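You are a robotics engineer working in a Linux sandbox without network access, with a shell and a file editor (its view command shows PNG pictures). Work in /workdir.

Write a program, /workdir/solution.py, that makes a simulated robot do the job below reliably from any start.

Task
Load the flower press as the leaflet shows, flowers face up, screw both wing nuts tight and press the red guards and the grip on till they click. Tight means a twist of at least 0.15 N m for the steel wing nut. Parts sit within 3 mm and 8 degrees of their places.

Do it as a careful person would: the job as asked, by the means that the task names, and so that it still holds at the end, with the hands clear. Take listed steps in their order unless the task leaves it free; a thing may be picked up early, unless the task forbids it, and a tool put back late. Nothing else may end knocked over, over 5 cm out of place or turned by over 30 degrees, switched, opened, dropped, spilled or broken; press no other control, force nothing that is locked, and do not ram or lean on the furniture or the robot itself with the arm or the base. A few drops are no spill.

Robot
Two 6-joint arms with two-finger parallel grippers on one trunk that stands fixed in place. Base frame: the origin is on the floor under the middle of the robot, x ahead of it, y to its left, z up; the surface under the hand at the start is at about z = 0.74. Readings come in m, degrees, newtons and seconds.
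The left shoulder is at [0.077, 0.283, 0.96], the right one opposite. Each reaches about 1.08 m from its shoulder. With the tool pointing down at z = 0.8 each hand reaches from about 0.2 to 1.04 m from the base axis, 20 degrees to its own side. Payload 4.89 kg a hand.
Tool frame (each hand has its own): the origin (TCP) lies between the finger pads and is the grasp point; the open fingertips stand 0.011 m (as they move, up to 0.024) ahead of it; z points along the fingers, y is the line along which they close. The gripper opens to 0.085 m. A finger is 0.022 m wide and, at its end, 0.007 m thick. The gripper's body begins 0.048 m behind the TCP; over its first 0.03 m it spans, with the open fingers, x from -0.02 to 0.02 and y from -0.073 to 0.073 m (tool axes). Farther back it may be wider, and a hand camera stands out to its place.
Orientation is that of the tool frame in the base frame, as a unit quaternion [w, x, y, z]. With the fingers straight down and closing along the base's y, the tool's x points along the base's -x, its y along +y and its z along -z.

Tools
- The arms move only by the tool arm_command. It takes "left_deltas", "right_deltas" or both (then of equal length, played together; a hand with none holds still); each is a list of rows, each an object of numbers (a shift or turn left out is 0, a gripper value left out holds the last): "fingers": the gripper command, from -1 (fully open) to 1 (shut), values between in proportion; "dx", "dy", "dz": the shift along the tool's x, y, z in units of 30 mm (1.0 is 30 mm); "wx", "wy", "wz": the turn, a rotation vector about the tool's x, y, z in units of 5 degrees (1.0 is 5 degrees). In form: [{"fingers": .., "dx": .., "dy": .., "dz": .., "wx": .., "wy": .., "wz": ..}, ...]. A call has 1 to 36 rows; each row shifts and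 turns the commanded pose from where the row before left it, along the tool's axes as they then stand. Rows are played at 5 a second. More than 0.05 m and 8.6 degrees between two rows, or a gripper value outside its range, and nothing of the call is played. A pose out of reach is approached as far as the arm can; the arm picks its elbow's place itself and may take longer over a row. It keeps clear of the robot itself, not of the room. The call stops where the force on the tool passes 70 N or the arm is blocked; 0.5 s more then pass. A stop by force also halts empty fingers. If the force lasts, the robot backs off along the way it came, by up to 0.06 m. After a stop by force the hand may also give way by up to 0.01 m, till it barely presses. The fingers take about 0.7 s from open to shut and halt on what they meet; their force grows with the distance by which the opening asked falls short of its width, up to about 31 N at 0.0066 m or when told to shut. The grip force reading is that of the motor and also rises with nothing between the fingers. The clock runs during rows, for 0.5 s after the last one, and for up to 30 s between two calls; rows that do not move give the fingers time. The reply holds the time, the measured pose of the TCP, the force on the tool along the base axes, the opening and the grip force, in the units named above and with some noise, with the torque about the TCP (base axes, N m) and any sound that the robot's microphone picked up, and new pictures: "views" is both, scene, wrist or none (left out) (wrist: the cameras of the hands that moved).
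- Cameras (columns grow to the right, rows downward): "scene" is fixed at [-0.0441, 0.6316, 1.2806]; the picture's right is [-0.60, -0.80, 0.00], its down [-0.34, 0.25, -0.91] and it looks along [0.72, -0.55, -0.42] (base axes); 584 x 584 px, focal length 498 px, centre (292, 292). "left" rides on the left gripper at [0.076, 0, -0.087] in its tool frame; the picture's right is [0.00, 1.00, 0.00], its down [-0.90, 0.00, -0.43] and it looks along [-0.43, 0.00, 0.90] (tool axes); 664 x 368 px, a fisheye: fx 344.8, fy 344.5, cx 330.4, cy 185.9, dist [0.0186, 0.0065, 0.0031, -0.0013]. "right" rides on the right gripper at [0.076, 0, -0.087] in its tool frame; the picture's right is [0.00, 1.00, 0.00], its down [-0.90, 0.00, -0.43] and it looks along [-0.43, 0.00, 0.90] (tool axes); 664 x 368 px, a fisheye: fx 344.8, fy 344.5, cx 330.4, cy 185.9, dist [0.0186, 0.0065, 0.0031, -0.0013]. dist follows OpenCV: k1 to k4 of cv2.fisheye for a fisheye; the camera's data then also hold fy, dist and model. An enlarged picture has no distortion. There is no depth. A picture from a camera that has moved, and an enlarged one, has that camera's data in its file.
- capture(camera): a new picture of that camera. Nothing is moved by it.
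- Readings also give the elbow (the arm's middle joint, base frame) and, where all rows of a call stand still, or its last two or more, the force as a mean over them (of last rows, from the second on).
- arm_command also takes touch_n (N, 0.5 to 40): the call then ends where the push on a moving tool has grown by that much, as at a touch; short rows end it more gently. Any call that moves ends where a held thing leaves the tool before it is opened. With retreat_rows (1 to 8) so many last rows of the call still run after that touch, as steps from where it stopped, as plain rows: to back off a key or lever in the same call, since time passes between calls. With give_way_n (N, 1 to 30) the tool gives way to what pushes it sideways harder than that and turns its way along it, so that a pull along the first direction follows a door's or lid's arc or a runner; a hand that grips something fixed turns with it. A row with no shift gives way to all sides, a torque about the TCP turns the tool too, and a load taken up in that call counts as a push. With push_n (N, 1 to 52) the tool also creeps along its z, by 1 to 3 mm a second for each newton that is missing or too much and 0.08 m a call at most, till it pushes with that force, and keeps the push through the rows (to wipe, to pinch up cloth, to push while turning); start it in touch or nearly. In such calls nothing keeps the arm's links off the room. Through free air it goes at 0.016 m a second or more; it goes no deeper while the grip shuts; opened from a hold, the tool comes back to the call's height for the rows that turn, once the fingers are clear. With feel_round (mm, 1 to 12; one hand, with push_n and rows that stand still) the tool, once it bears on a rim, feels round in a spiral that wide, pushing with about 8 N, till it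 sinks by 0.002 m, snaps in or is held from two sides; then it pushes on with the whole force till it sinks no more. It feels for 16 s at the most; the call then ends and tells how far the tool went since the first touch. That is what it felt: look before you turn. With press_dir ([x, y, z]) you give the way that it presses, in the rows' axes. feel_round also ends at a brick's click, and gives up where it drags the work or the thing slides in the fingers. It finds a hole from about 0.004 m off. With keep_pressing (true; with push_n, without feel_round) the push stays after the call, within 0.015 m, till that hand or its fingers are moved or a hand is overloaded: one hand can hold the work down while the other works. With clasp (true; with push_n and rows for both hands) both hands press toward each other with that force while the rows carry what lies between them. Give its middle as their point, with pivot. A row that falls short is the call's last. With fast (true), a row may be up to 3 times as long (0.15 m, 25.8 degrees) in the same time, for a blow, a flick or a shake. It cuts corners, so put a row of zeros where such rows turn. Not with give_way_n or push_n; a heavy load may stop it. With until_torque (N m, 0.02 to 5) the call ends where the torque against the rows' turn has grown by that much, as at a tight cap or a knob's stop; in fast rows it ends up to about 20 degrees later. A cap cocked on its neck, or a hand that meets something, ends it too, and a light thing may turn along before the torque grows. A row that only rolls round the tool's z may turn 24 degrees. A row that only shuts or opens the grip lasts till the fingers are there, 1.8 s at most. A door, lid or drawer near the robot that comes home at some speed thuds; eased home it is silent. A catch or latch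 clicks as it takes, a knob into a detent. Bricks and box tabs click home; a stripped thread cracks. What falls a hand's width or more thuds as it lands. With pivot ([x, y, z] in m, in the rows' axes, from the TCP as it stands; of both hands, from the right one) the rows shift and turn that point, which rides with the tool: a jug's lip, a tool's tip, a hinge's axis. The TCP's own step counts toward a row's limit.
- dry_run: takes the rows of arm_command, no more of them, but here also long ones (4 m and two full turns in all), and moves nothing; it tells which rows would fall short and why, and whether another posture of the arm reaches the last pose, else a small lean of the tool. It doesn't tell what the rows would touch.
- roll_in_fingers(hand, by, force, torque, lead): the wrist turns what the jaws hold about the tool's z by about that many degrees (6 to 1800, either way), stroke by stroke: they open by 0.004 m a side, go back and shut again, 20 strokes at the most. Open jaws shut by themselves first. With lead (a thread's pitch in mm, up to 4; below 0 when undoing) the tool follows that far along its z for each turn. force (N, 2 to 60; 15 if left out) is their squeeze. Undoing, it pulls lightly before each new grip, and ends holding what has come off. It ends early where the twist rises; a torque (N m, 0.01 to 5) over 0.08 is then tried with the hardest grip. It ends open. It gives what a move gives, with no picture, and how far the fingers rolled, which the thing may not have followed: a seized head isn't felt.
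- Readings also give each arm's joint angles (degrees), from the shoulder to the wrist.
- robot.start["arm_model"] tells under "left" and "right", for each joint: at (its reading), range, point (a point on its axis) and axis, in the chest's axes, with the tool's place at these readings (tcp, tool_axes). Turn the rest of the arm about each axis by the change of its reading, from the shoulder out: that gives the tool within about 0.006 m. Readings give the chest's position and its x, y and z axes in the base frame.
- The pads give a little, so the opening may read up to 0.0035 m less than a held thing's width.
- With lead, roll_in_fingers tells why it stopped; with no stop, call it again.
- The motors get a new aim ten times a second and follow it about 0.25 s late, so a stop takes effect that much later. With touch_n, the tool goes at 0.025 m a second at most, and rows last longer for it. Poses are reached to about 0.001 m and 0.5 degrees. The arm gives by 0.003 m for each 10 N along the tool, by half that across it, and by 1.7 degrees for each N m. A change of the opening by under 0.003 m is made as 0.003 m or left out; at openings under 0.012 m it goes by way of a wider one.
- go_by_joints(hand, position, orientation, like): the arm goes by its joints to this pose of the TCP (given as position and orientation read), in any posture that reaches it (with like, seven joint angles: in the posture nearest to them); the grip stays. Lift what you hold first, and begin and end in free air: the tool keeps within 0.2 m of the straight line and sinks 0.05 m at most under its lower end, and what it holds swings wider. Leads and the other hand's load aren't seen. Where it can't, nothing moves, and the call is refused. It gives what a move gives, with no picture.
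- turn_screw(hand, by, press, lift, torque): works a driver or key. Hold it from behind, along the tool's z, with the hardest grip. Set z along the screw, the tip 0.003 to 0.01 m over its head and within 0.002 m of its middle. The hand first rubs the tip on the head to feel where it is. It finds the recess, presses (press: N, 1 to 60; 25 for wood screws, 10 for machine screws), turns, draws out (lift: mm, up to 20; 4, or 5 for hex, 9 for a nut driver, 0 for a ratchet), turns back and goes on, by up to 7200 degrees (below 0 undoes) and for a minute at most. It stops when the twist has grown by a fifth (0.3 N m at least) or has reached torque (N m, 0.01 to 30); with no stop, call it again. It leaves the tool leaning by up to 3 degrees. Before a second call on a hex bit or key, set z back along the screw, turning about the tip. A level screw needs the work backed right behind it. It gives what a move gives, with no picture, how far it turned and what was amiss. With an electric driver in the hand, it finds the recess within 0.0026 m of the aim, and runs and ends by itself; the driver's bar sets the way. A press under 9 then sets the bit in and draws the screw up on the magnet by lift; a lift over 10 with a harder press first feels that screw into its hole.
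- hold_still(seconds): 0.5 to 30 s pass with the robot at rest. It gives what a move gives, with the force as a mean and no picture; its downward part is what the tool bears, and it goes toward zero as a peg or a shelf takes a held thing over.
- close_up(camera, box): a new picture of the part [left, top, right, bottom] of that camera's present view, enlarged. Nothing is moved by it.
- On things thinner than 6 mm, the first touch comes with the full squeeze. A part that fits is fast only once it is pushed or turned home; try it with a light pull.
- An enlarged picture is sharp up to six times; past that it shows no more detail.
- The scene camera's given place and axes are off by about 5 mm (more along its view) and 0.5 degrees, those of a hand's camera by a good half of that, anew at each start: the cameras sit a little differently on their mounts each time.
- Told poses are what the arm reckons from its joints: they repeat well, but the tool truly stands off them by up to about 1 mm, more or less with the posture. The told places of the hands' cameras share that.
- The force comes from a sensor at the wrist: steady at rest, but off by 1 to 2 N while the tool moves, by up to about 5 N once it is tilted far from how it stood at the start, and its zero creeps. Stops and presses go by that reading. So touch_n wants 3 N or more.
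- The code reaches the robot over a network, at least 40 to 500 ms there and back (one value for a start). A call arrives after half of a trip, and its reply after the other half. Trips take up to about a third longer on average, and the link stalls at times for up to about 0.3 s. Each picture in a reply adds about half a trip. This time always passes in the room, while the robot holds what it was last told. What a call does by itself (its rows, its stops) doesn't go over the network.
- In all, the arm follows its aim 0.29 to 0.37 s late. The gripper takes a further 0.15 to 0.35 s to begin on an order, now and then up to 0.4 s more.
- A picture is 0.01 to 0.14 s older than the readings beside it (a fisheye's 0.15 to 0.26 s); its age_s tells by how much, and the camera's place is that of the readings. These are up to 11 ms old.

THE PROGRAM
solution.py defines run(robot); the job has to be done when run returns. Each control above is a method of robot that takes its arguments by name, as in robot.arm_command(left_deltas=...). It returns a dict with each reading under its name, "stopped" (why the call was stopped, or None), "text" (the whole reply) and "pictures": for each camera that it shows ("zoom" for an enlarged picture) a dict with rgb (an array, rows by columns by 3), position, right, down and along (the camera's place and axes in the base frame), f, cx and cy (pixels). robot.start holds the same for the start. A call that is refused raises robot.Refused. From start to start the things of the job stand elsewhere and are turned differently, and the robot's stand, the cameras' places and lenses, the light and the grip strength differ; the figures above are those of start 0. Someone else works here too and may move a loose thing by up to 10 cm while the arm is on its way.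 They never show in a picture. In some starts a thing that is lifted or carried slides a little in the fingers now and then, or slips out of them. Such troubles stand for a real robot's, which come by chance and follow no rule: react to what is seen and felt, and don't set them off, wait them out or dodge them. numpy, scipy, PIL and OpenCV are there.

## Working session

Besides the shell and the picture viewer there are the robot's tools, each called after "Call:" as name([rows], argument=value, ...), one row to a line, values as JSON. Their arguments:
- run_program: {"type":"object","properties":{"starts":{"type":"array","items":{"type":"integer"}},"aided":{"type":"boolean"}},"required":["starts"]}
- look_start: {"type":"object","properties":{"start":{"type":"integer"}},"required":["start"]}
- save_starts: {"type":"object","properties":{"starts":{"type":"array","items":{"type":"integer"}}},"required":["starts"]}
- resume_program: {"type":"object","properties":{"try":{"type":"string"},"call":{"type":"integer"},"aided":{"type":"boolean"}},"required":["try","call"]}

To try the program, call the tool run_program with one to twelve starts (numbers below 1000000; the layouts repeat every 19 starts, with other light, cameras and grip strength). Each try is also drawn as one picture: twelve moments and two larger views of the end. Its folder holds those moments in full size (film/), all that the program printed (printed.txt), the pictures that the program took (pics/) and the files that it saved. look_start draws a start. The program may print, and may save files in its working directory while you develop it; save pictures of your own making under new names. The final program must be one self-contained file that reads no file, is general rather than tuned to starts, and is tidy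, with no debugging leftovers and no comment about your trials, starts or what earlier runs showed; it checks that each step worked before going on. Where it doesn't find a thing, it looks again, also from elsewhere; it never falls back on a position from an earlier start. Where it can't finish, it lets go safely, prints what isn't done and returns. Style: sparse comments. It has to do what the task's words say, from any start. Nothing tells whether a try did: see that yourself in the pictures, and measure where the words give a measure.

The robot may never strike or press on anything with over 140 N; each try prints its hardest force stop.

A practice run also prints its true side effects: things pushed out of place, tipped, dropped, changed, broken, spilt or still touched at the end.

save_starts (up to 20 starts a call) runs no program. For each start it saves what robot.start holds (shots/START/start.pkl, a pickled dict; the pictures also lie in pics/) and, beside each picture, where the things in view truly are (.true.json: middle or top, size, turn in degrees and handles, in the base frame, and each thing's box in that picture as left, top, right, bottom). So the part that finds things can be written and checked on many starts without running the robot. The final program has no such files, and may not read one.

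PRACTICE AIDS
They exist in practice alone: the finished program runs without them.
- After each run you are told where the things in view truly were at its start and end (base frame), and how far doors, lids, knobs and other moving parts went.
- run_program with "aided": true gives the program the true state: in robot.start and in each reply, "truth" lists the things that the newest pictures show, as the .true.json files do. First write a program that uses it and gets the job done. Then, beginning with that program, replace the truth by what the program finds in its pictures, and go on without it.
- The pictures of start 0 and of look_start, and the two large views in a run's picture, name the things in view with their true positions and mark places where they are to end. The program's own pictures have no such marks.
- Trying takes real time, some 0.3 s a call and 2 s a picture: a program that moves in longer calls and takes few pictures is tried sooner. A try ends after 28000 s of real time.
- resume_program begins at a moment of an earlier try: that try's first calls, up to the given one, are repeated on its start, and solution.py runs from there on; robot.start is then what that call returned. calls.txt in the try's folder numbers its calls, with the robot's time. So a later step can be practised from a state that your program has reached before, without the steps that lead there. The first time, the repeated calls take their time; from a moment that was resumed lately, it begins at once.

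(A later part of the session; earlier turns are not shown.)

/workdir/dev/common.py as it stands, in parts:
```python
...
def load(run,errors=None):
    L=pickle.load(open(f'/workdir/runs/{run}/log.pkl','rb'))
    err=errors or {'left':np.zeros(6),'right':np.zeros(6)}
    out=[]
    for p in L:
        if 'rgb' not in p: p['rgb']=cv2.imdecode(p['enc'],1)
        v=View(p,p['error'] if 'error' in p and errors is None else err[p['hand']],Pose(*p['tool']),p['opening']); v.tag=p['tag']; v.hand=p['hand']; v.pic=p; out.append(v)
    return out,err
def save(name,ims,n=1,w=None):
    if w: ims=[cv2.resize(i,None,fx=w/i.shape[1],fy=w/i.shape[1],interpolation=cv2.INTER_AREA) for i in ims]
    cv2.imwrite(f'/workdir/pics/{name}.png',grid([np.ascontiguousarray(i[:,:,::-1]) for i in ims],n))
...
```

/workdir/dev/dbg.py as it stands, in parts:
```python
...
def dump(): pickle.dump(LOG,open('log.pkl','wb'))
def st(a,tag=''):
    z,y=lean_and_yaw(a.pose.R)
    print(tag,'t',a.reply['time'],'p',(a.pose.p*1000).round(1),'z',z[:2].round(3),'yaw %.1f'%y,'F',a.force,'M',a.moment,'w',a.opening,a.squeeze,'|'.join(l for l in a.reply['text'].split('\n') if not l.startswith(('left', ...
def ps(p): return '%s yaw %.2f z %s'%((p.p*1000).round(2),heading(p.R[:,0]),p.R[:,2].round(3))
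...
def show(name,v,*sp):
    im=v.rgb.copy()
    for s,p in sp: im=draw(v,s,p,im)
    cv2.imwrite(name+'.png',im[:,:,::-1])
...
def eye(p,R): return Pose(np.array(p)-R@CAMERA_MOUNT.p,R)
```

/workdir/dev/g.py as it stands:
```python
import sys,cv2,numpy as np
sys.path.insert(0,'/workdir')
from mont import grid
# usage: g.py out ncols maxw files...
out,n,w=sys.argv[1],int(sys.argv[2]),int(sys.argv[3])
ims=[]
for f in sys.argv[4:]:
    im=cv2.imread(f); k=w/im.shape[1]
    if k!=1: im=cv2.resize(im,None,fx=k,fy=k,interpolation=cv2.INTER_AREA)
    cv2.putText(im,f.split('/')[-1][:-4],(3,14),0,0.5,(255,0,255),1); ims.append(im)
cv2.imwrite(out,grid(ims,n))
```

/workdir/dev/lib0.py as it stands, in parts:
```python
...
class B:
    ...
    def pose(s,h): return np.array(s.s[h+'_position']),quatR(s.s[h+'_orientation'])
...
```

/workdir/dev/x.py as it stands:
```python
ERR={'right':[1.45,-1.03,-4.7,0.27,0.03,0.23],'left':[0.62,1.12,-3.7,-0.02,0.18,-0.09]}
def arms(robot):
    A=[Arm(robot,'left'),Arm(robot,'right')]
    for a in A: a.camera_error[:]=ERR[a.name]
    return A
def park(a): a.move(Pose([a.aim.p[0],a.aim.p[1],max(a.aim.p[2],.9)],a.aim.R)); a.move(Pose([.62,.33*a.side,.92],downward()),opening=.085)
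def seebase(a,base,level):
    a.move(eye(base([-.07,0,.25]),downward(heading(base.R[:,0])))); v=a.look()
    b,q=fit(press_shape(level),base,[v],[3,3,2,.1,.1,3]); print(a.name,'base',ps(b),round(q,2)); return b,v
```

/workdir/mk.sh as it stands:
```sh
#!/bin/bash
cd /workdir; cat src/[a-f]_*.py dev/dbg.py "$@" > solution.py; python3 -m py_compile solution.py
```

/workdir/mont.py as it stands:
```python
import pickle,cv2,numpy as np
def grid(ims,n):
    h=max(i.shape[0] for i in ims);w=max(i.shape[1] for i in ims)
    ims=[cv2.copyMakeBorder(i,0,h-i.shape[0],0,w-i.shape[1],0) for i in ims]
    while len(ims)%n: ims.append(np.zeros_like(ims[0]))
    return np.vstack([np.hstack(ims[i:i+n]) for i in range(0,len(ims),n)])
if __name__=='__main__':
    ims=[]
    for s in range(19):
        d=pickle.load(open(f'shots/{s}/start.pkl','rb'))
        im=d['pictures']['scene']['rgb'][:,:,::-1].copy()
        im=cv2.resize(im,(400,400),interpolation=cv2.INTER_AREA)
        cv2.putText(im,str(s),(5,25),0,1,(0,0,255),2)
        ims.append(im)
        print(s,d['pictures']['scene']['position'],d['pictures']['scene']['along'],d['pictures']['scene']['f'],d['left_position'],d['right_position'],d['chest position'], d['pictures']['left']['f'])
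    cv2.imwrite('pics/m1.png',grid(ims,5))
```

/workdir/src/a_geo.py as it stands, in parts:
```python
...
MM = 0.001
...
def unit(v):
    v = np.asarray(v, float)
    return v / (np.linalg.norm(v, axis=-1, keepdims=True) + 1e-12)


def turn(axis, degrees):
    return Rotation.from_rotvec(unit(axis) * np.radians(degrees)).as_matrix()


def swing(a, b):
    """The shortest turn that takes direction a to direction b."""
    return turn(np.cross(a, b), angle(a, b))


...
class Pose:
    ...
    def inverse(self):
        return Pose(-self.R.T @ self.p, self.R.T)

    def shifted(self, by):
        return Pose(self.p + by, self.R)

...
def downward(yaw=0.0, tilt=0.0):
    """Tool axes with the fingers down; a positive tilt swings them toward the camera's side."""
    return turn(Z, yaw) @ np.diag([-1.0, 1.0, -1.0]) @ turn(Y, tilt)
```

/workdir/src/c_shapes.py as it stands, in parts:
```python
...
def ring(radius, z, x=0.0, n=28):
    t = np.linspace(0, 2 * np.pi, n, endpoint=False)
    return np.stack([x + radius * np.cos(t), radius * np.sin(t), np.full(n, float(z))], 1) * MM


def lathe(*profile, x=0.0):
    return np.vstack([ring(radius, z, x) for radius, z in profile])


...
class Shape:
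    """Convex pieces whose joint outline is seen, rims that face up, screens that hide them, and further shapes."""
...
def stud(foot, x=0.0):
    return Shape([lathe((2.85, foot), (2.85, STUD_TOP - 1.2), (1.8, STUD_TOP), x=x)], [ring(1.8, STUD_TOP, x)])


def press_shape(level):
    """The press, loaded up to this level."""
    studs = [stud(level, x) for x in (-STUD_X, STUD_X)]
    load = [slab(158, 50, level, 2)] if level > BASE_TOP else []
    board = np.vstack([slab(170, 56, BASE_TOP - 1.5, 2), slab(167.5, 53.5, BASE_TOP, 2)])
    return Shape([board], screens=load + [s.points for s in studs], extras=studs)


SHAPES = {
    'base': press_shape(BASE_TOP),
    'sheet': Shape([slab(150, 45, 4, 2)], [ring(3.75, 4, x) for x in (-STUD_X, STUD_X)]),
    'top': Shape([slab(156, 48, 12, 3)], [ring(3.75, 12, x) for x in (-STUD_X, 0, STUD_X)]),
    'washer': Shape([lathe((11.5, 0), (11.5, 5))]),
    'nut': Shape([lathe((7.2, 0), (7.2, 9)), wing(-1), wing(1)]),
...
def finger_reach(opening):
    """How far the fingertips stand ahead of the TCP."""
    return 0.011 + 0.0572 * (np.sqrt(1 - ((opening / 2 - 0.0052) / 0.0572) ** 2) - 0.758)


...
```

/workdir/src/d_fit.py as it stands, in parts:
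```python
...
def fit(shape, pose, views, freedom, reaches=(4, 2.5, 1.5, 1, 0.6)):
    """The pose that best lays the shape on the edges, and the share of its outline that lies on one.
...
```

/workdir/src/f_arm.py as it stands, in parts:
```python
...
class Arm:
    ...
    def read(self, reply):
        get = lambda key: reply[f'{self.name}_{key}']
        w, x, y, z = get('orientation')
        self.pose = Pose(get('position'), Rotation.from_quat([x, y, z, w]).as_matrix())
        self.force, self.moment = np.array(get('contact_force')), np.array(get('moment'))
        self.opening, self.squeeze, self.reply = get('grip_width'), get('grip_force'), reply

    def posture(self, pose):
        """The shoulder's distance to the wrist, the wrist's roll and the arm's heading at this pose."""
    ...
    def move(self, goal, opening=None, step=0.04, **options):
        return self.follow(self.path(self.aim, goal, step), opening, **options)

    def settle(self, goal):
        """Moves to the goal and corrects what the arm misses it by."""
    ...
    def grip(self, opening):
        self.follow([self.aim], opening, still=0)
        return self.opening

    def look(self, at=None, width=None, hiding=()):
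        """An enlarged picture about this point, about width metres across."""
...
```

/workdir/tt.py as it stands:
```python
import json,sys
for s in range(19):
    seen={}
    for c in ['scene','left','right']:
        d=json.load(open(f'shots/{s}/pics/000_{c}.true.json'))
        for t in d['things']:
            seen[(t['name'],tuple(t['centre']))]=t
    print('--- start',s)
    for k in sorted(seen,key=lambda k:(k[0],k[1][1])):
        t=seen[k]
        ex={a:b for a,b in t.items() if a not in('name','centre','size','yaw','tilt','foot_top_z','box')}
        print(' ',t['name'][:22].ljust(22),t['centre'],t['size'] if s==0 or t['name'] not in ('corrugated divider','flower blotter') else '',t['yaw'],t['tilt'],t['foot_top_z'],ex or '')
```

View /workdir/start0/pics/000_scene.png

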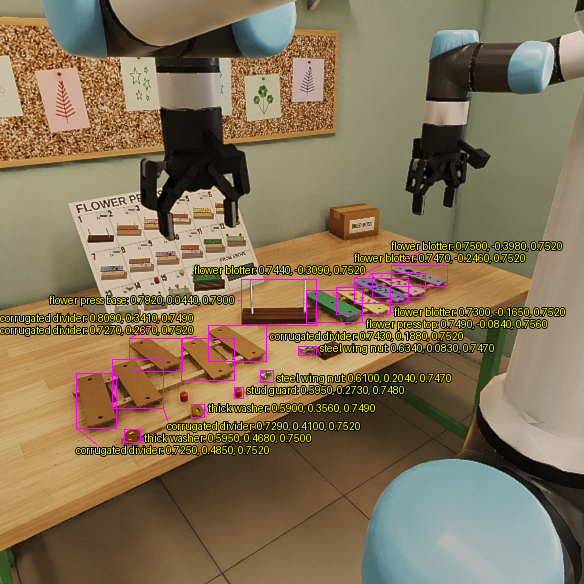

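```bash
cd /workdir && python3 tt.py | head -48; ls runs/011_start1; cat runs/011_start1/printed.txt | head -60; ls shots/0 shots/0/pics
```

```text
--- start 0
  corrugated divider     [0.743, 0.188, 0.752] [0.15, 0.045, 0.004] 4.0 0 [0.75, 0.754] 
  corrugated divider     [0.727, 0.267, 0.752] [0.15, 0.045, 0.004] -2.0 0 [0.75, 0.754] 
  corrugated divider     [0.809, 0.341, 0.749] [0.15, 0.045, 0.004] 4.0 5 [0.74, 0.758] 
  corrugated divider     [0.729, 0.41, 0.752] [0.15, 0.045, 0.004] -2.0 0 [0.75, 0.754] 
  corrugated divider     [0.725, 0.485, 0.752] [0.15, 0.045, 0.004] -9.0 0 [0.75, 0.754] 
  flower blotter         [0.75, -0.398, 0.752] [0.15, 0.045, 0.004] 7.0 0 [0.75, 0.754] 
  flower blotter         [0.744, -0.309, 0.752] [0.15, 0.045, 0.004] -2.0 0 [0.75, 0.754] 
  flower blotter         [0.747, -0.246, 0.752] [0.15, 0.045, 0.004] 0.0 0 [0.75, 0.754] 
  flower blotter         [0.73, -0.165, 0.752] [0.15, 0.045, 0.004] -3.0 0 [0.75, 0.754] 
  flower press base      [0.792, 0.044, 0.79] [0.17, 0.056, 0.1] -125.0 0 [0.74, 0.84] 
  flower press top       [0.749, -0.084, 0.756] [0.156, 0.048, 0.012] 1.0 0 [0.75, 0.762] 
  steel wing nut         [0.634, 0.083, 0.747] [0.038, 0.014, 0.018] 71.0 90 [0.74, 0.754] 
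  steel wing nut         [0.61, 0.204, 0.747] [0.038, 0.014, 0.018] -54.0 90 [0.74, 0.754] 
  stud guard             [0.595, 0.273, 0.748] [0.014, 0.014, 0.016] 56.0 0 [0.74, 0.756] 
  thick washer           [0.59, 0.356, 0.749] [0.023, 0.023, 0.005] -89.0 38 [0.737, 0.761] 
  thick washer           [0.595, 0.468, 0.75] [0.023, 0.023, 0.005] -93.0 0 [0.748, 0.753] 
--- start 1
  corrugated divider     [0.797, 0.131, 0.752]  -2.0 0 [0.75, 0.754] 
  corrugated divider     [0.794, 0.22, 0.752]  0.0 0 [0.75, 0.754] 
  corrugated divider     [0.766, 0.283, 0.752]  0.0 0 [0.75, 0.754] 
  corrugated divider     [0.762, 0.359, 0.752]  -3.0 0 [0.75, 0.754] 
  corrugated divider     [0.8, 0.449, 0.752]  -11.0 0 [0.75, 0.754] 
  flower blotter         [0.779, -0.46, 0.752]  21.0 0 [0.75, 0.754] 
  flower blotter         [0.78, -0.36, 0.752]  -3.0 0 [0.75, 0.754] 
  flower blotter         [0.762, -0.279, 0.752]  2.0 0 [0.75, 0.754] 
  flower blotter         [0.766, -0.188, 0.752]  -13.0 0 [0.75, 0.754] 
  flower press base      [0.796, 0.019, 0.79] [0.17, 0.056, 0.1] -13.0 0 [0.74, 0.84] 
  flower press top       [0.879, -0.143, 0.752] [0.156, 0.048, 0.012] -42.0 5 [0.74, 0.764] 
  steel wing nut         [0.647, -0.42, 0.747] [0.038, 0.014, 0.018] -74.0 90 [0.74, 0.754] 
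  steel wing nut         [0.647, -0.176, 0.747] [0.038, 0.014, 0.018] 57.0 90 [0.74, 0.754] 
  stud guard             [0.766, -0.07, 0.748] [0.014, 0.014, 0.016] -129.0 0 [0.74, 0.756] 
  thick washer           [0.629, 0.331, 0.747] [0.023, 0.023, 0.005] -90.0 22 [0.74, 0.753] 
  thick washer           [0.643, 0.437, 0.749] [0.023, 0.023, 0.005] -85.0 37 [0.74, 0.758] 
--- start 2
  corrugated divider     [0.904, 0.151, 0.749]  -2.0 16 [0.74, 0.758] 
  corrugated divider     [0.809, 0.271, 0.752]  2.0 0 [0.75, 0.754] 
  corrugated divider     [0.83, 0.336, 0.752]  0.0 0 [0.75, 0.754] 
  corrugated divider     [0.84, 0.411, 0.752]  4.0 0 [0.75, 0.754] 
  corrugated divider     [0.85, 0.514, 0.751]  -10.0 15 [0.74, 0.762] 
  flower blotter         [0.901, -0.422, 0.749]  -11.0 6 [0.74, 0.759] 
  flower blotter         [0.814, -0.31, 0.752]  -2.0 0 [0.75, 0.754] 
  flower blotter         [0.937, -0.244, 0.748]  1.0 4 [0.74, 0.755] 
  flower blotter         [0.818, -0.158, 0.752]  -2.0 0 [0.75, 0.754] 
  flower press base      [0.86, 0.047, 0.79] [0.17, 0.056, 0.1] -159.0 0 [0.74, 0.84] 
  flower press top       [0.808, -0.07, 0.756] [0.156, 0.048, 0.012] 7.0 0 [0.75, 0.762] 
  steel wing nut         [0.705, -0.371, 0.747] [0.038, 0.014, 0.018] -67.0 90 [0.74, 0.754] 
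  steel wing nut         [0.693, -0.268, 0.747] [0.038, 0.014, 0.018] 29.0 90 [0.74, 0.754] 
calls.txt
end0.png
end1.png
end2.png
end3.png
end4.png
end5.png
end6.png
end7.png
end8.png
end9.png
film
film.png
log.pkl
pics
printed.txt
solution.py
tip0.png
tip1.png
tip2.png
tip3.png
tip4.png
tip5.png
tip6.png
tip7.png
tip8.png
tip9.png
toph.png
left base [795.35  18.21 740.49] yaw -12.74 z [-0.     0.001  1.   ] 0.87
0  0.0446 held [15.04 -0.11 21.47] yaw 179.92 z [-0.005  0.001 -1.   ] 0.95
   tip shift [ 0.04  0.07 -0.  ] 0.54
   rel [  0.45   0.28 102.92] yaw 0.19 z [-0.002 -0.001  1.   ]
   seat [ 0.66  0.63 16.02] yaw 0.19 z [-0.002 -0.001  1.   ] [0.4 0.1 0.3]
left base [795.17  18.24 739.96] yaw -12.76 z [-0.     0.002  1.   ] 0.87
   sheet [ 0.71  0.33 17.27] yaw 0.24 z [0.01 0.   1.  ] 0.89
1  0.0454 held [14.99 -0.79 21.2 ] yaw -179.71 z [ 0.006  0.003 -1.   ] 0.96
   tip shift [ 0.05 -0.11  0.  ] 0.31
   rel [ -0.18  -0.23 102.98] yaw -0.05 z [-0.002 -0.003  1.   ]
   seat [-0.62  0.27 21.14] yaw -0.05 z [ 0.002 -0.003  1.   ] [-0.3 -0.2  0.8]
right base [794.69  17.95 738.98] yaw -12.71 z [0.    0.001 1.   ] 0.82
   sheet [-0.8   0.33 22.65] yaw 0.17 z [ 0.015 -0.001  1.   ] 0.92
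2  0.0454 held [15.26  0.14 21.44] yaw 179.77 z [-0.004 -0.003 -1.   ] 0.95
   tip shift [ 0.23  0.37 -0.  ] 0.53
   rel [ -0.     0.18 102.54] yaw 0.09 z [ 0.002 -0.001  1.   ]
   seat [ 0.07 -0.47 25.55] yaw 0.09 z [ 0.002 -0.003  1.   ] [-0.1  0.1  0.9]
left base [795.2   18.11 739.62] yaw -12.79 z [0.001 0.002 1.   ] 0.82
   sheet [-0.39 -0.72 28.78] yaw -0.10 z [ 0.015 -0.001  1.   ] 0.72
3  0.0454 held [15.25 -0.86 22.58] yaw -179.92 z [ 0.008  0.007 -1.   ] 0.89
   tip shift [ 0.2  -0.36  0.  ] 0.54
   rel [ -0.12   0.5  102.83] yaw 0.19 z [ 0.001 -0.001  1.   ]
   seat [-0.26  1.06 28.8 ] yaw 0.19 z [-0.001 -0.001  1.   ] [-0.3  0.   1.5]
right base [795.68  17.8  741.39] yaw -12.78 z [0.001 0.003 1.   ] 0.82
   sheet [-0.71  0.73 25.69] yaw -0.18 z [-0.006 -0.001  1.   ] 0.9
4  0.0446 held [14.71 -0.23 20.9 ] yaw -179.95 z [-0.007 -0.004 -1.   ] 0.94
   tip shift [-0.38  0.26 -0.  ] 0.64
   rel [ -0.39   0.21 103.17] yaw -0.01 z [ 0.005 -0.003  1.   ]
   seat [-0.13  0.17 28.97] yaw -0.01 z [ 0.005 -0.003  1.   ] [-0.2  0.1  0.3]
left base [795.09  18.38 740.77] yaw -12.80 z [0.    0.003 1.   ] 0.78
   sheet [-0.64  0.11 29.17] yaw 0.01 z [0.009 0.001 1.   ] 0.84
5  0.0446 held [14.29 -0.36 23.75] yaw 179.93 z [ 0.061  0.001 -0.998] 0.96
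   tip shift [ 0.19 -0.59  0.  ] 0.36
   rel [1.0000e-01 6.4000e-01 1.0272e+02] yaw -0.11 z [0.001 0.    1.   ]
   seat [ 0.73  0.29 32.42] yaw -0.11 z [0.001 0.    1.   ] [-0.8 -0.4  0.3]
right base [795.44  17.97 740.84] yaw -12.70 z [0.001 0.003 1.   ] 0.76
   sheet [ 0.3  -0.21 34.12] yaw -0.13 z [-0.002  0.     1.   ] 0.78
6  0.0446 held [14.13 -0.09 20.25] yaw -179.83 z [ 0.002  0.006 -1.   ] 0.96
   tip shift [-0.14  0.25 -0.  ] 0.38
   rel [  0.19   0.23 102.91] yaw -0.22 z [-0.002  0.001  1.   ]
   seat [ 0.08  0.89 36.71] yaw -0.22 z [-0.002  0.001  1.   ] [-0.1  0.1  0.2]
left base [795.47  18.11 740.94] yaw -12.80 z [0.    0.003 1.   ] 0.74
   sheet [-0.5   0.28 41.06] yaw -0.17 z [-0.001  0.002  1.   ] 0.75
7  0.0396 held [15.1   1.08 21.52] yaw 179.32 z [ 0.003 -0.006 -1.   ] 0.18
   tip shift [-0.22 -0.42  0.  ] 0.47
   rel [  0.3   -0.43 102.72] yaw -0.19 z [-0.004 -0.002  1.   ]
   seat [ 0.11 -0.91 40.52] yaw -0.19 z [-0.004 -0.002  1.   ] [-0.6 -0.4  0.5]
right base [796.05  17.86 741.57] yaw -12.74 z [-0.     0.003  1.   ] 0.73
   sheet [-0.71  0.41 41.43] yaw -0.17 z [-0.003  0.     1.   ] 0.78
8  0.0454 held [15.27 -0.11 21.29] yaw -179.63 z [-0.006  0.002 -1.   ] 0.93
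   tip shift [-0.68  0.38 -0.  ] 0.51
   rel [  0.34  -0.25 103.28] yaw 0.20 z [ 0.002 -0.001  1.   ]
   seat [-1.300e-01  1.000e-02  4.438e+01] yaw 0.20 z [ 0.002 -0.001  1.   ] [0.2 0.3 0.3]
left base [795.22  18.18 740.54] yaw -12.81 z [-0.     0.003  1.   ] 0.73
   sheet [-0.31  0.84 48.35] yaw 0.38 z [ 0.016 -0.     1.   ] 0.69
9  0.0482 held [14.81 -1.28 25.03] yaw -179.70 z [-0.004  0.021 -1.   ] 0.91
   tip shift [ 0.46 -0.44  0.  ] 0.57
   rel [  0.57  -0.13 102.89] yaw -0.12 z [-0.003 -0.007  1.   ]
   seat [ 0.8   0.18 48.69] yaw -0.12 z [-0.003 -0.007  1.   ] [-0.8  0.1 -0.2]
right base [795.57  17.87 741.17] yaw -12.76 z [0.    0.003 1.   ] 0.8
shots/0:
pics
start.pkl

shots/0/pics:
000_left.json
000_left.png
000_left.true.json
000_right.json
000_right.png
000_right.true.json
000_scene.json
000_scene.png
000_scene.true.jsonTraceback (most recent call last):
  File "/workdir/tt.py", line 12, in <module>
    print(' ',t['name'][:22].ljust(22),t['centre'],t['size'] if s==0 or t['name'] not in ('corrugated divider','flower blotter') else '',t['yaw'],t['tilt'],t['foot_top_z'],ex or '')
    ~~~~~^^^^^^^^^^^^^^^^^^^^^^^^^^^^^^^^^^^^^^^^^^^^^^^^^^^^^^^^^^^^^^^^^^^^^^^^^^^^^^^^^^^^^^^^^^^^^^^^^^^^^^^^^^^^^^^^^^^^^^^^^^^^^^^^^^^^^^^^^^^^^^^^^^^^^^^^^^^^^^^^^^^^^^^^^^^^
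BrokenPipeError: [Errno 32] Broken pipe
```

```bash
cd /workdir && cat > dev/e6.py <<'EOF'
def run(robot):
  try:
    L,R=arms(robot)
    base=Pose([.796,.019,.74],turn(Z,-13)); level=16
    D=[(.797,.131,-2),(.794,.22,0),(.766,.283,0),(.762,.359,-3),(.8,.449,-11)]
    B=[(.78,-.36,-3),(.766,-.188,-13),(.762,-.279,2),(.779,-.46,21),(.879,-.143,-42)]
    base,_=seebase(L,base,16)
    for i in range(10):
        a=(L,R)[i%2]; x,y,yaw=(D,B)[i%2][i//2]; sh=SHAPES['top' if i==9 else 'sheet']; W=sh.size[1]
        P=Pose([x,y,.75 if i<9 else .746],turn(Z,yaw))
        a.move(eye(P([-.07,0,.23]),downward(yaw))); v=a.look(); P,q=fit(sh,P,[v],[5,5,4,3,5,3],(6,4,2.5,1.5,1,.6))
        under=.005 if i<9 else 0.0
        g=lambda: P*Pose([.010,0,-under+finger_reach(W)],downward(0))
        a.move(g().shifted(Z*.03),opening=W+.01); v=a.look(); P,q=fit(sh,P,[v],[3,3,2,1,1,3]); G=g()
        a.settle(G.shifted(Z*.012)); s=a.move(G,step=.002,touch_n=4)
        a.grip(0); plan=a.pose.inverse()*P; w0=a.opening,a.squeeze
        a.move(G.shifted(Z*.125)); v=a.look(); Q,q=fit(sh,a.pose*plan,[v],[3,3,3,2,3,3]); held=a.pose.inverse()*Q
        print(i,'touch' if s else '',w0,a.opening,'plan',(plan.p*1000).round(1),'held',ps(held),round(q,2))
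        if q<.6: return
        goal=lambda z: base*Pose([0,0,z])*held.inverse()
        a.settle(goal(.107)); v=a.look(); Q,q=fit(sh,a.pose*held,[v],[3,3,3,2,3,3]); held=a.pose.inverse()*Q
        print('      hover',a.opening,ps(held),round(q,2))
        if q<.6: return
        a.settle(goal(.103))
        s=a.move(goal(.090),step=.0015,touch_n=4)
        if s: st(a,'thread'); return
        s=a.move(goal(level*MM+under+.002),step=.005,touch_n=6)
        if s: st(a,'slide')
        a.grip(W+.012); a.move(goal(.115)); level+=sh.size[2]/MM
        base,v=seebase(a,base,level)
        if i==9: show('end%d'%i,v,(press_shape(level),base))
        park(a)
  finally: dump()
EOF
./mk.sh dev/x.py dev/e6.py
```

```text
(no output)
```

Call:
run_program(starts=[1], aided=true)

```text
start 1: the program ran to its end; ended at 242 s after 181 calls; force stops 0; side effects: none; picture: runs/012_start1/film.png
truly, at the start (base frame, m): flower press base middle [0.796, 0.019, 0.79], turned -13.0 degrees; corrugated divider middle [0.797, 0.131, 0.752], turned -2.0 degrees; flower blotter middle [0.78, -0.36, 0.752], turned -3.0 degrees; corrugated divider middle [0.794, 0.22, 0.752], turned 0.0 degrees; flower blotter middle [0.766, -0.188, 0.752], turned -13.0 degrees; corrugated divider middle [0.766, 0.283, 0.752], turned 0.0 degrees; flower blotter middle [0.762, -0.279, 0.752], turned 2.0 degrees; corrugated divider middle [0.762, 0.359, 0.752], turned -3.0 degrees; flower blotter middle [0.779, -0.46, 0.752], turned 21.0 degrees; corrugated divider middle [0.8, 0.449, 0.752], turned -11.0 degrees; flower press top middle [0.879, -0.143, 0.752], turned -42.0 degrees; thick washer middle [0.629, 0.331, 0.747], turned -90.0 degrees; thick washer middle [0.643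, 0.437, 0.749], turned -85.0 degrees; steel wing nut middle [0.647, -0.176, 0.747], turned 57.0 degrees; steel wing nut middle [0.647, -0.42, 0.747], turned -74.0 degrees; stud guard middle [0.766, -0.07, 0.748], turned -129.0 degrees
truly, at the end (base frame, m): flower press base middle [0.796, 0.019, 0.79], turned -13.0 degrees; corrugated divider middle [0.796, 0.019, 0.758], turned -13.0 degrees; flower blotter middle [0.795, 0.019, 0.762], turned -12.0 degrees; corrugated divider middle [0.796, 0.019, 0.766], turned -12.0 degrees; flower blotter middle [0.796, 0.019, 0.77], turned -13.0 degrees; corrugated divider middle [0.796, 0.019, 0.774], turned -12.0 degrees; flower blotter middle [0.796, 0.019, 0.778], turned -13.0 degrees; corrugated divider middle [0.796, 0.02, 0.782], turned -13.0 degrees; flower blotter middle [0.778, -0.46, 0.752], turned 22.0 degrees; corrugated divider middle [0.8, 0.449, 0.752], turned -11.0 degrees; flower press top middle [0.879, -0.143, 0.752], turned -42.0 degrees; thick washer middle [0.629, 0.331, 0.747], turned -90.0 degrees; thick washer middle [0.643, 0.437, 0.749], turned -85.0 degrees; steel wing nut middle [0.647, -0.176, 0.747], turned 57.0 degrees; steel wing nut middle [0.647, -0.42, 0.747], turned -74.0 degrees; stud guard middle [0.766, -0.07, 0.748], turned -129.0 degrees
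left base [795.33  17.8  740.84] yaw -12.74 z [-0.     0.001  1.   ] 0.9
0 touch (0.0446, 31.8) 0.0446 plan [ 9.8 -0.3 21.6] held [ 9.9  -0.18 21.46] yaw 179.87 z [-0.003  0.001 -1.   ] 0.89
      hover 0.0446 [10.   -0.39 21.2 ] yaw 179.95 z [-0.004  0.003 -1.   ] 0.91
left base [794.25  18.39 740.39] yaw -12.78 z [-0.     0.002  1.   ] 0.86
1  (0.0446, 31.5) 0.0446 plan [ 9.9 -0.4 17.3] held [ 9.55 -0.65 17.69] yaw -179.85 z [ 0.005 -0.006 -1.   ] 0.92
      hover 0.0446 [ 9.71 -1.09 17.89] yaw -179.82 z [ 0.007 -0.005 -1.   ] 0.92
right base [795.26  18.32 739.74] yaw -12.71 z [0.    0.001 1.   ] 0.84
2  (0.0446, 31.1) 0.0446 plan [10.  -0.2 17.3] held [ 9.75 -0.08 16.99] yaw -179.98 z [ 0.003 -0.01  -1.   ] 0.88
      hover 0.0446 [10.   -0.28 16.95] yaw -179.97 z [ 0.002 -0.013 -1.   ] 0.84
left base [794.96  18.06 739.19] yaw -12.78 z [0.001 0.002 1.   ] 0.85
3  (0.0446, 32.1) 0.0446 plan [ 9.4  0.  17. ] held [ 9.14 -0.87 17.65] yaw -179.98 z [ 0.008  0.015 -1.   ] 0.9
      hover 0.0446 [ 9.29 -1.21 17.51] yaw -179.89 z [ 0.006  0.008 -1.   ] 0.89
right base [795.08  18.18 739.26] yaw -12.73 z [0.001 0.001 1.   ] 0.78
4  (0.0446, 31.8) 0.0446 plan [ 9.4  0.3 18.5] held [ 9.6  -0.33 18.5 ] yaw -179.79 z [-0.004  0.002 -1.   ] 0.93
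      hover 0.0446 [ 9.63 -0.26 18.33] yaw -179.83 z [-0.006 -0.005 -1.   ] 0.94
left base [795.28  18.22 739.91] yaw -12.82 z [0.001 0.002 1.   ] 0.74
5  (0.0446, 31.6) 0.0446 plan [ 9.9  0.5 17.3] held [ 9.94 -0.75 18.22] yaw -179.80 z [ 0.002  0.003 -1.   ] 0.96
      hover 0.0446 [ 9.72 -0.65 17.98] yaw -179.82 z [-0.     0.005 -1.   ] 0.96
right base [795.12  18.44 740.87] yaw -12.68 z [0.002 0.001 1.   ] 0.74
6  (0.0446, 31.8) 0.0446 plan [ 9.9 -0.2 16.7] held [ 9.75 -0.12 17.03] yaw -179.86 z [-0.003 -0.004 -1.   ] 0.95
      hover 0.0446 [ 9.64 -0.08 17.01] yaw -179.85 z [-0.004 -0.007 -1.   ] 0.91
left base [795.25  17.69 740.4 ] yaw -12.75 z [0.002 0.002 1.   ] 0.77
7  (0.0446, 31.9) 0.0338 plan [ 9.6 -0.3 17.3] held [ 9.81 -0.35 17.62] yaw -179.64 z [-0.018 -0.002 -1.   ] 0.22
```

```bash
cd /workdir && tail -8 runs/012_start1/calls.txt | cut -c1-400; cat > /tmp/v.py <<'EOF'
exec(open('/workdir/dev/common.py').read())
V,_=load('012_start1')
save('a',[v.rgb for v in V[-3:]],3,400)
EOF
python3 /tmp/v.py
```

```text
174 233.9 s arm_command
175 233.9 s close_up
176 235.1 s arm_command
177 236.2 s arm_command
178 238.4 s arm_command
179 240.3 s arm_command
180 241.8 s arm_command
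181 241.9 s close_up
```

View /workdir/pics/a.png

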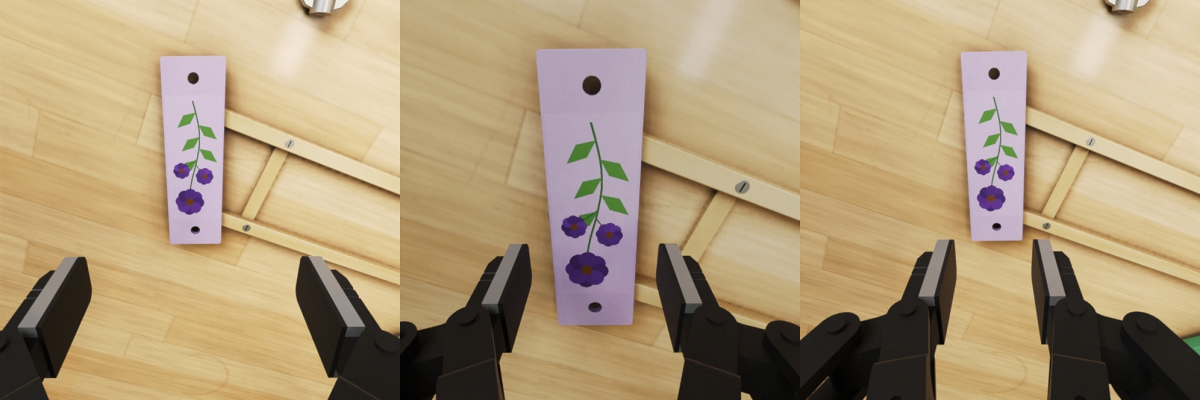

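```bash
cd /workdir && cat > dev/e7.py <<'EOF'
def run(robot):
  try:
    L,R=arms(robot); a=R
    G=a.pose
    for k in range(4):
        for h in (.004,.015,.05,.125):
            s=a.move(G.shifted(Z*h)); print(k,h,a.reply['time'],a.opening,a.squeeze,a.force,s)
        if a.opening>.04: a.move(G.shifted(Z*.002))
        a.grip(.057); a.move(G); a.grip(0); print(a.opening)
    st(a)
  finally: dump()
EOF
./mk.sh dev/x.py dev/e7.py
```

```text
(no output)
```

Call:
resume_program(try="runs/012_start1", call=179, aided=true)

```text
start 1: the program ran to its end; ended at 280 s after 30 calls; force stops 0; side effects: gw press blotter is still touched; picture: runs/013_start1/film.png
truly, at the start (base frame, m): flower press base middle [0.796, 0.019, 0.79], turned -13.0 degrees; corrugated divider middle [0.797, 0.131, 0.752], turned -2.0 degrees; flower blotter middle [0.78, -0.36, 0.752], turned -3.0 degrees; corrugated divider middle [0.794, 0.22, 0.752], turned 0.0 degrees; flower blotter middle [0.766, -0.188, 0.752], turned -13.0 degrees; corrugated divider middle [0.766, 0.283, 0.752], turned 0.0 degrees; flower blotter middle [0.762, -0.279, 0.752], turned 2.0 degrees; corrugated divider middle [0.762, 0.359, 0.752], turned -3.0 degrees; flower blotter middle [0.779, -0.46, 0.752], turned 21.0 degrees; corrugated divider middle [0.8, 0.449, 0.752], turned -11.0 degrees; flower press top middle [0.879, -0.143, 0.752], turned -42.0 degrees; thick washer middle [0.629, 0.331, 0.747], turned -90.0 degrees; thick washer middle [0.643, 0.437, 0.749], turned -85.0 degrees; steel wing nut middle [0.647, -0.176, 0.747], turned 57.0 degrees; steel wing nut middle [0.647, -0.42, 0.747], turned -74.0 degrees; stud guard middle [0.766, -0.07, 0.748], turned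 -129.0 degrees
truly, at the end (base frame, m): flower press base middle [0.796, 0.019, 0.79], turned -13.0 degrees; corrugated divider middle [0.796, 0.019, 0.758], turned -13.0 degrees; flower blotter middle [0.795, 0.019, 0.762], turned -12.0 degrees; corrugated divider middle [0.796, 0.019, 0.766], turned -12.0 degrees; flower blotter middle [0.796, 0.019, 0.77], turned -13.0 degrees; corrugated divider middle [0.796, 0.019, 0.774], turned -12.0 degrees; flower blotter middle [0.796, 0.019, 0.778], turned -13.0 degrees; corrugated divider middle [0.796, 0.02, 0.782], turned -13.0 degrees; flower blotter middle [0.763, -0.445, 0.752], turned 25.0 degrees; corrugated divider middle [0.8, 0.449, 0.752], turned -11.0 degrees; flower press top middle [0.879, -0.143, 0.752], turned -42.0 degrees; thick washer middle [0.629, 0.331, 0.747], turned -90.0 degrees; thick washer middle [0.643, 0.437, 0.749], turned -85.0 degrees; steel wing nut middle [0.647, -0.176, 0.747], turned 57.0 degrees; steel wing nut middle [0.647, -0.42, 0.747], turned -74.0 degrees; stud guard middle [0.766, -0.07, 0.748], turned -129.0 degrees
0 0.004 241.4 0.0446 31.5 [-0.3 -0.2 -0.6] None
0 0.015 242.5 0.0446 31.9 [-0.7  0.3 -0.4] None
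0 0.05 243.5 0.0446 31.4 [-0.5 -0.3 -0.6] None
0 0.125 244.8 0.0446 31.9 [-0.4 -0.1 -0.3] None
0.0446
1 0.004 251.8 0.0446 31.7 [-0.8 -0.5 -0.6] None
1 0.015 252.8 0.0446 31.4 [-0.5 -0.1 -0.5] None
1 0.05 253.9 0.0446 31.6 [-0.4 -0.3 -0.3] None
1 0.125 255.2 0.0446 32.0 [-0.1  0.  -0.1] None
0.0446
2 0.004 262.1 0.0446 31.6 [-0.3 -0.1 -0.1] None
2 0.015 263.2 0.0446 31.4 [-0.5 -0.3 -0.1] None
2 0.05 264.3 0.0446 32.2 [-0.7  0.  -0.3] None
2 0.125 265.6 0.0324 2.0 [-0.8  0.1 -0.2] stopped in row 3 (right hand): the held thing left the tool; the commanded pose is now the measured one
0.0061
3 0.004 272.0 0.0122 31.9 [  7.2 -29.4  -5.3] None
3 0.015 273.1 0.013 31.9 [  1.2 -27.7 -10.3] None
3 0.05 274.1 0.004 28.1 [-0.7 -0.1 -0.6] None
3 0.125 275.4 0.004 27.8 [-0.4 -0.4 -0.4] None
0.0
 t 280.4 p [ 785.9 -452.1  777.7] z [-0.002  0.008] yaw 22.6 F [-1.7 -1.6 16.5] M [-0.04 -0.06  0.07] w 0.0 21.6
```

```bash
cd /workdir && cat > dev/e8.py <<'EOF'
def run(robot):
  try:
    L,R=arms(robot); R.grip(.085)
    base=Pose([.7952,.018,.74],turn(Z,-12.75)); level=16+7*4
    D=[(.797,.131,-2),(.794,.22,0),(.766,.283,0),(.762,.359,-3),(.8,.449,-11)]
    B=[(.78,-.36,-3),(.766,-.188,-13),(.762,-.279,2),(.779,-.46,21),(.879,-.143,-42)]
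    for i in range(7,10):
        a=(L,R)[i%2]; x,y,yaw=(D,B)[i%2][i//2]; sh=SHAPES['top' if i==9 else 'sheet']; W=sh.size[1]
        P=Pose([x,y,.75 if i<9 else .746],turn(Z,yaw))
        a.move(eye(P([-.07,0,.23]),downward(yaw))); v=a.look(); P,q=fit(sh,P,[v],[5,5,4,3,5,3],(6,4,2.5,1.5,1,.6))
        under=.005 if i<9 else 0.0
        g=lambda: P*Pose([.010,0,-under+finger_reach(W)],downward(0))
        a.move(g().shifted(Z*.03),opening=W+.01); v=a.look(); P,q=fit(sh,P,[v],[3,3,2,1,1,3]); G=g()
        a.settle(G.shifted(Z*.012)); s=a.move(G,step=.002,touch_n=4)
        a.grip(0); plan=a.pose.inverse()*P; w0=a.opening,a.squeeze
        a.move(G.shifted(Z*.125)); v=a.look(); Q,q=fit(sh,a.pose*plan,[v],[3,3,3,2,3,3]); held=a.pose.inverse()*Q
        print(i,'touch' if s else '',w0,a.opening,'plan',(plan.p*1000).round(1),'held',ps(held),round(q,2))
        if q<.6: return
        goal=lambda z: base*Pose([0,0,z])*held.inverse()
        a.settle(goal(.107)); v=a.look(); Q,q=fit(sh,a.pose*held,[v],[3,3,3,2,3,3]); held=a.pose.inverse()*Q
        print('      hover',a.opening,ps(held),round(q,2))
        if q<.6: return
        a.settle(goal(.103))
        s=a.move(goal(.090),step=.0015,touch_n=4)
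        if s: st(a,'thread'); return
        s=a.move(goal(level*MM+under+.002),step=.005,touch_n=6)
        if s: st(a,'slide')
        a.grip(W+.012); a.move(goal(.115)); level+=sh.size[2]/MM
        base,v=seebase(a,base,level)
        if i==9: show('end%d'%i,v,(press_shape(level),base))
        park(a)
    # close looks at the small things
    for k,(a,p) in enumerate([(L,(.629,.331,.747)),(L,(.643,.437,.749)),(L,(.67,.25,.748)),(R,(.647,-.176,.747)),(R,(.647,-.42,.747)),(R,(.632,-.33,.752)),(R,(.658,-.004,.752))]):
        a.move(eye(np.array(p)+[-.07,0,.16],downward(0))); v=a.look(np.array(p),.09); show('small%d'%k,v)
    park(L); park(R)
  finally: dump()
EOF
./mk.sh dev/x.py dev/e8.py
```

```text
(no output)
```

Call:
resume_program(try="runs/012_start1", call=181, aided=true)

```text
start 1: the program ran to its end; ended at 359 s after 89 calls; force stops 0; side effects: none; picture: runs/014_start1/film.png
truly, at the start (base frame, m): flower press base middle [0.796, 0.019, 0.79], turned -13.0 degrees; corrugated divider middle [0.797, 0.131, 0.752], turned -2.0 degrees; flower blotter middle [0.78, -0.36, 0.752], turned -3.0 degrees; corrugated divider middle [0.794, 0.22, 0.752], turned 0.0 degrees; flower blotter middle [0.766, -0.188, 0.752], turned -13.0 degrees; corrugated divider middle [0.766, 0.283, 0.752], turned 0.0 degrees; flower blotter middle [0.762, -0.279, 0.752], turned 2.0 degrees; corrugated divider middle [0.762, 0.359, 0.752], turned -3.0 degrees; flower blotter middle [0.779, -0.46, 0.752], turned 21.0 degrees; corrugated divider middle [0.8, 0.449, 0.752], turned -11.0 degrees; flower press top middle [0.879, -0.143, 0.752], turned -42.0 degrees; thick washer middle [0.629, 0.331, 0.747], turned -90.0 degrees; thick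 washer middle [0.643, 0.437, 0.749], turned -85.0 degrees; steel wing nut middle [0.647, -0.176, 0.747], turned 57.0 degrees; steel wing nut middle [0.647, -0.42, 0.747], turned -74.0 degrees; stud guard middle [0.766, -0.07, 0.748], turned -129.0 degrees
truly, at the end (base frame, m): flower press base middle [0.796, 0.019, 0.79], turned -13.0 degrees; corrugated divider middle [0.796, 0.019, 0.758], turned -13.0 degrees; flower blotter middle [0.795, 0.019, 0.762], turned -12.0 degrees; corrugated divider middle [0.796, 0.019, 0.766], turned -12.0 degrees; flower blotter middle [0.796, 0.019, 0.77], turned -13.0 degrees; corrugated divider middle [0.796, 0.019, 0.773], turned -12.0 degrees; flower blotter middle [0.796, 0.019, 0.777], turned -13.0 degrees; corrugated divider middle [0.796, 0.02, 0.781], turned -13.0 degrees; flower blotter middle [0.796, 0.019, 0.785], turned -13.0 degrees; corrugated divider middle [0.796, 0.018, 0.789], turned -12.0 degrees; flower press top middle [0.796, 0.019, 0.797], turned -12.0 degrees; thick washer middle [0.629, 0.331, 0.747], turned -90.0 degrees; thick washer middle [0.643, 0.437, 0.749], turned -85.0 degrees; steel wing nut middle [0.647, -0.176, 0.747], turned 57.0 degrees; steel wing nut middle [0.647, -0.42, 0.747], turned -74.0 degrees; stud guard middle [0.766, -0.07, 0.748], turned -129.0 degrees
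7  (0.0446, 31.7) 0.0446 plan [10.1 -0.2 17. ] held [10.01 -0.23 17.57] yaw 179.98 z [ 0.003  0.013 -1.   ] 0.99
      hover 0.0446 [10.17 -1.16 17.21] yaw -179.99 z [ 0.003  0.005 -1.   ] 0.94
right base [795.39  18.02 740.92] yaw -12.71 z [ 0. -0.  1.] 0.79
8  (0.0446, 31.9) 0.0446 plan [ 9.6  1.  17.7] held [ 9.65 -0.15 16.99] yaw -179.52 z [-0.001 -0.004 -1.   ] 0.91
      hover 0.0446 [ 9.87 -0.12 16.94] yaw -179.60 z [-0.003 -0.008 -1.   ] 0.85
left base [795.32  18.34 740.67] yaw -12.83 z [-0.  0.  1.] 0.78
9  (0.0482, 31.1) 0.0482 plan [10.5  0.3 22.1] held [10.19 -1.16 22.74] yaw -179.81 z [-0.002 -0.014 -1.   ] 0.88
      hover 0.0482 [10.48 -0.79 22.33] yaw -179.74 z [-0.002 -0.005 -1.   ] 0.91
right base [795.23  18.26 741.07] yaw -12.76 z [-0.  0.  1.] 0.78
```

```bash
cd /workdir && tail -2 runs/014_start1/calls.txt; python3 dev/g.py pics/a.png 4 330 runs/014_start1/small*.png runs/014_start1/end9.png
```

```text
269 356.2 s arm_command
270 358.9 s arm_command
```

View /workdir/pics/a.png

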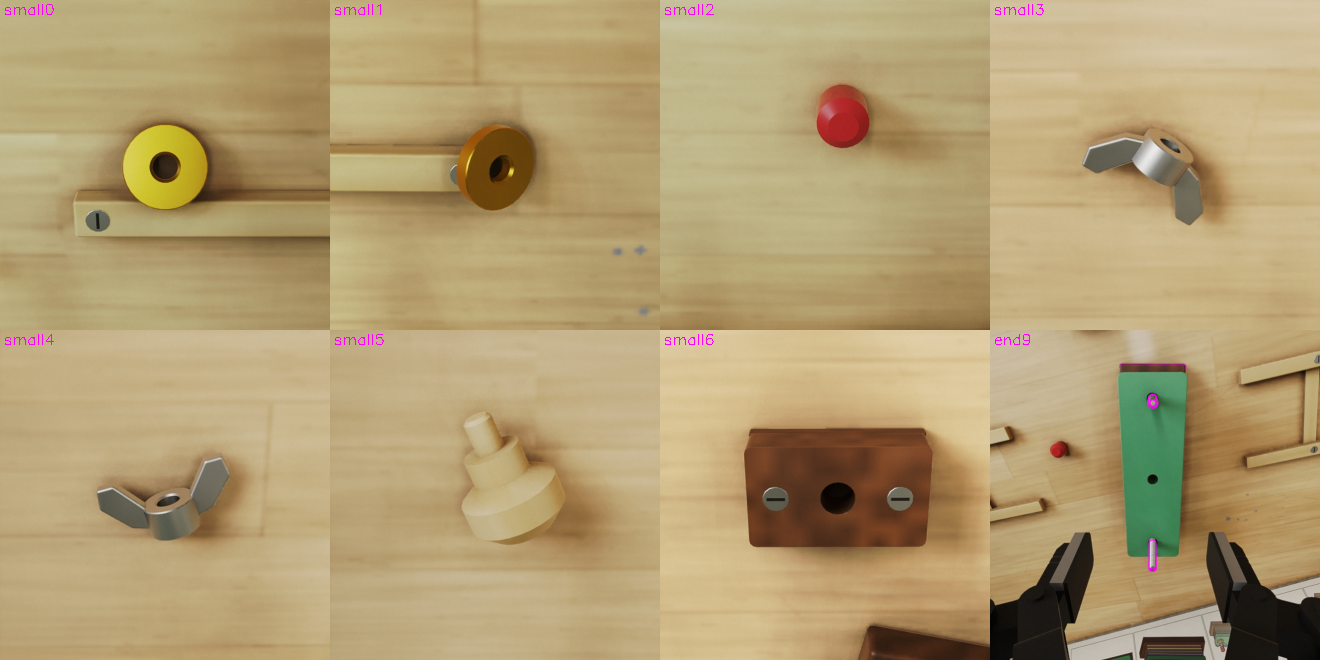

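```bash
cd /workdir
python3 - <<'EOF'
import re
s=open('src/c_shapes.py').read()
s=s.replace("'washer': Shape([lathe((11.5, 0), (11.5, 5))]),","'washer': Shape([lathe((11.5, 0), (11.5, 5))], [ring(3.9, 5)]),")
open('src/c_shapes.py','w').write(s)
EOF
cat >> dev/x.py <<'EOF'
def views3(a,p,h=.15,yaw=0,w=.08):
    V=[]
    for d in ((-.11,0),(-.02,.07),(-.02,-.07)):
        a.move(eye(np.array(p)+turn(Z,yaw)@[d[0],d[1],h],downward(yaw))); V.append(a.look(np.array(p),w))
    return V
def best(sh,p,Rs,V,free,reaches=(4,2.5,1.5,1,.6)):
    out=[fit(sh,Pose(p,R)*Pose(-sh.middle),V,free,reaches) for R in Rs]
    return max(out,key=lambda t:t[1])
BASE=Pose([.7953,.0182,.74],turn(Z,-12.77)); LEVEL=63
def frame(y,z):
    z=unit(z); y=unit(y-z*(y@z)); return np.stack([np.cross(y,z),y,z],1)
EOF
cat > dev/e9.py <<'EOF'
def run(robot):
  try:
    L,R=arms(robot); a=L; sh=SHAPES['washer']
    for i,p in enumerate([(.629,.331,.747),(.643,.437,.749)]):
        V=views3(a,p)
        P,q=best(sh,p,[np.eye(3)]+[turn(turn(Z,k)@X,28) for k in range(0,360,90)],V,[3,3,3,20,20,.1])
        print('washer',ps(P),round(q,2),(P(sh.middle)*1000).round(1))
        for k,v in enumerate(V): show('w%d%d'%(i,k),v,(sh,P))
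        n=P.R[:,2]; Rg=frame(np.cross(n,Z),-n)
        if Rg[2,0]<0: Rg=Rg@turn(Z,180)
        G=Pose(P.p+n*(.0008+finger_reach(.023)),Rg); print(a.posture(G))
        a.move(G.shifted(n*.05),opening=.033); a.settle(G.shifted(n*.01)); s=a.move(G,step=.002,touch_n=4)
        if s: st(a,'down'); a.move(a.aim.shifted(n*.001))
        a.grip(0); held=a.pose.inverse()*P; print('plan',ps(held),a.opening)
        a.move(G.shifted(n*.03)); 
        S=BASE*Pose([(-.061,.061)[i],0,0])
        T=Pose(S.p+Z*.14,downward(-60)); a.move(Pose([a.aim.p[0],a.aim.p[1],.88],a.aim.R)); a.move(T)
        v=a.look(a.pose(held.p),.05); Q,q=fit(sh,a.pose*held,[v],[2,2,1,5,5,.1]); held=a.pose.inverse()*Q; show('wh%d'%i,v,(sh,Q))
        print('held',ps(held),round(q,2),a.opening)
        if q<.4: return
        Rt=swing(T.R@held.R[:,2],Z)@T.R
        goal=lambda z: Pose(S.p+Z*z-Rt@held.p,Rt)
        a.settle(goal(.103)); v=a.look(S.p+Z*.1,.05); show('wa%d'%i,v,(sh,a.pose*held),(stud(LEVEL),S))
        s=a.move(goal(.090),step=.0015,touch_n=4)
        if s: st(a,'thread'); return
        s=a.move(goal(LEVEL*MM-.003),step=.002,touch_n=4); st(a,'seat'); print(ps(S.inverse()*a.pose*held))
        a.move(a.aim.shifted(Z*.001)); a.grip(.035); a.move(goal(.115)); park(a)
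  finally: dump()
EOF
./mk.sh dev/x.py dev/e9.py
```

```text
(no output)
```

Call:
resume_program(try="runs/014_start1", call=270, aided=true)

```text
start 1: the program ran to its end; ended at 384 s after 17 calls; force stops 0; side effects: none; picture: runs/015_start1/film.png
truly, at the start (base frame, m): flower press base middle [0.796, 0.019, 0.79], turned -13.0 degrees; corrugated divider middle [0.797, 0.131, 0.752], turned -2.0 degrees; flower blotter middle [0.78, -0.36, 0.752], turned -3.0 degrees; corrugated divider middle [0.794, 0.22, 0.752], turned 0.0 degrees; flower blotter middle [0.766, -0.188, 0.752], turned -13.0 degrees; corrugated divider middle [0.766, 0.283, 0.752], turned 0.0 degrees; flower blotter middle [0.762, -0.279, 0.752], turned 2.0 degrees; corrugated divider middle [0.762, 0.359, 0.752], turned -3.0 degrees; flower blotter middle [0.779, -0.46, 0.752], turned 21.0 degrees; corrugated divider middle [0.8, 0.449, 0.752], turned -11.0 degrees; flower press top middle [0.879, -0.143, 0.752], turned -42.0 degrees; thick washer middle [0.629, 0.331, 0.747], turned -90.0 degrees; thick washer middle [0.643, 0.437, 0.749], turned -85.0 degrees; steel wing nut middle [0.647, -0.176, 0.747], turned 57.0 degrees; steel wing nut middle [0.647, -0.42, 0.747], turned -74.0 degrees; stud guard middle [0.766, -0.07, 0.748], turned -129.0 degrees
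truly, at the end (base frame, m): flower press base middle [0.796, 0.019, 0.79], turned -13.0 degrees; corrugated divider middle [0.796, 0.019, 0.758], turned -13.0 degrees; flower blotter middle [0.795, 0.019, 0.762], turned -12.0 degrees; corrugated divider middle [0.796, 0.019, 0.766], turned -12.0 degrees; flower blotter middle [0.796, 0.019, 0.77], turned -13.0 degrees; corrugated divider middle [0.796, 0.019, 0.773], turned -12.0 degrees; flower blotter middle [0.796, 0.019, 0.777], turned -13.0 degrees; corrugated divider middle [0.796, 0.02, 0.781], turned -13.0 degrees; flower blotter middle [0.796, 0.019, 0.785], turned -13.0 degrees; corrugated divider middle [0.796, 0.018, 0.789], turned -12.0 degrees; flower press top middle [0.796, 0.019, 0.797], turned -12.0 degrees; thick washer middle [0.629, 0.34, 0.747], turned -79.0 degrees; thick washer middle [0.643, 0.437, 0.749], turned -85.0 degrees; steel wing nut middle [0.647, -0.176, 0.747], turned 57.0 degrees; steel wing nut middle [0.647, -0.42, 0.747], turned -74.0 degrees; stud guard middle [0.766, -0.07, 0.748], turned -129.0 degrees
washer [628.84 330.82 746.01] yaw 0.25 z [-0.376 -0.08   0.923] 0.71 [627.9 330.6 748.3]
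(np.float64(0.36980006756639716), np.float64(171.53705693861068), np.float64(2.8820672890530457))
plan [-0.25  0.22 26.36] yaw 10.83 z [ 0.004  0.002 -1.   ] 0.0
held [ 0.1   0.21 26.4 ] yaw 10.83 z [ 0.005  0.002 -1.   ] 0.07 0.0
```

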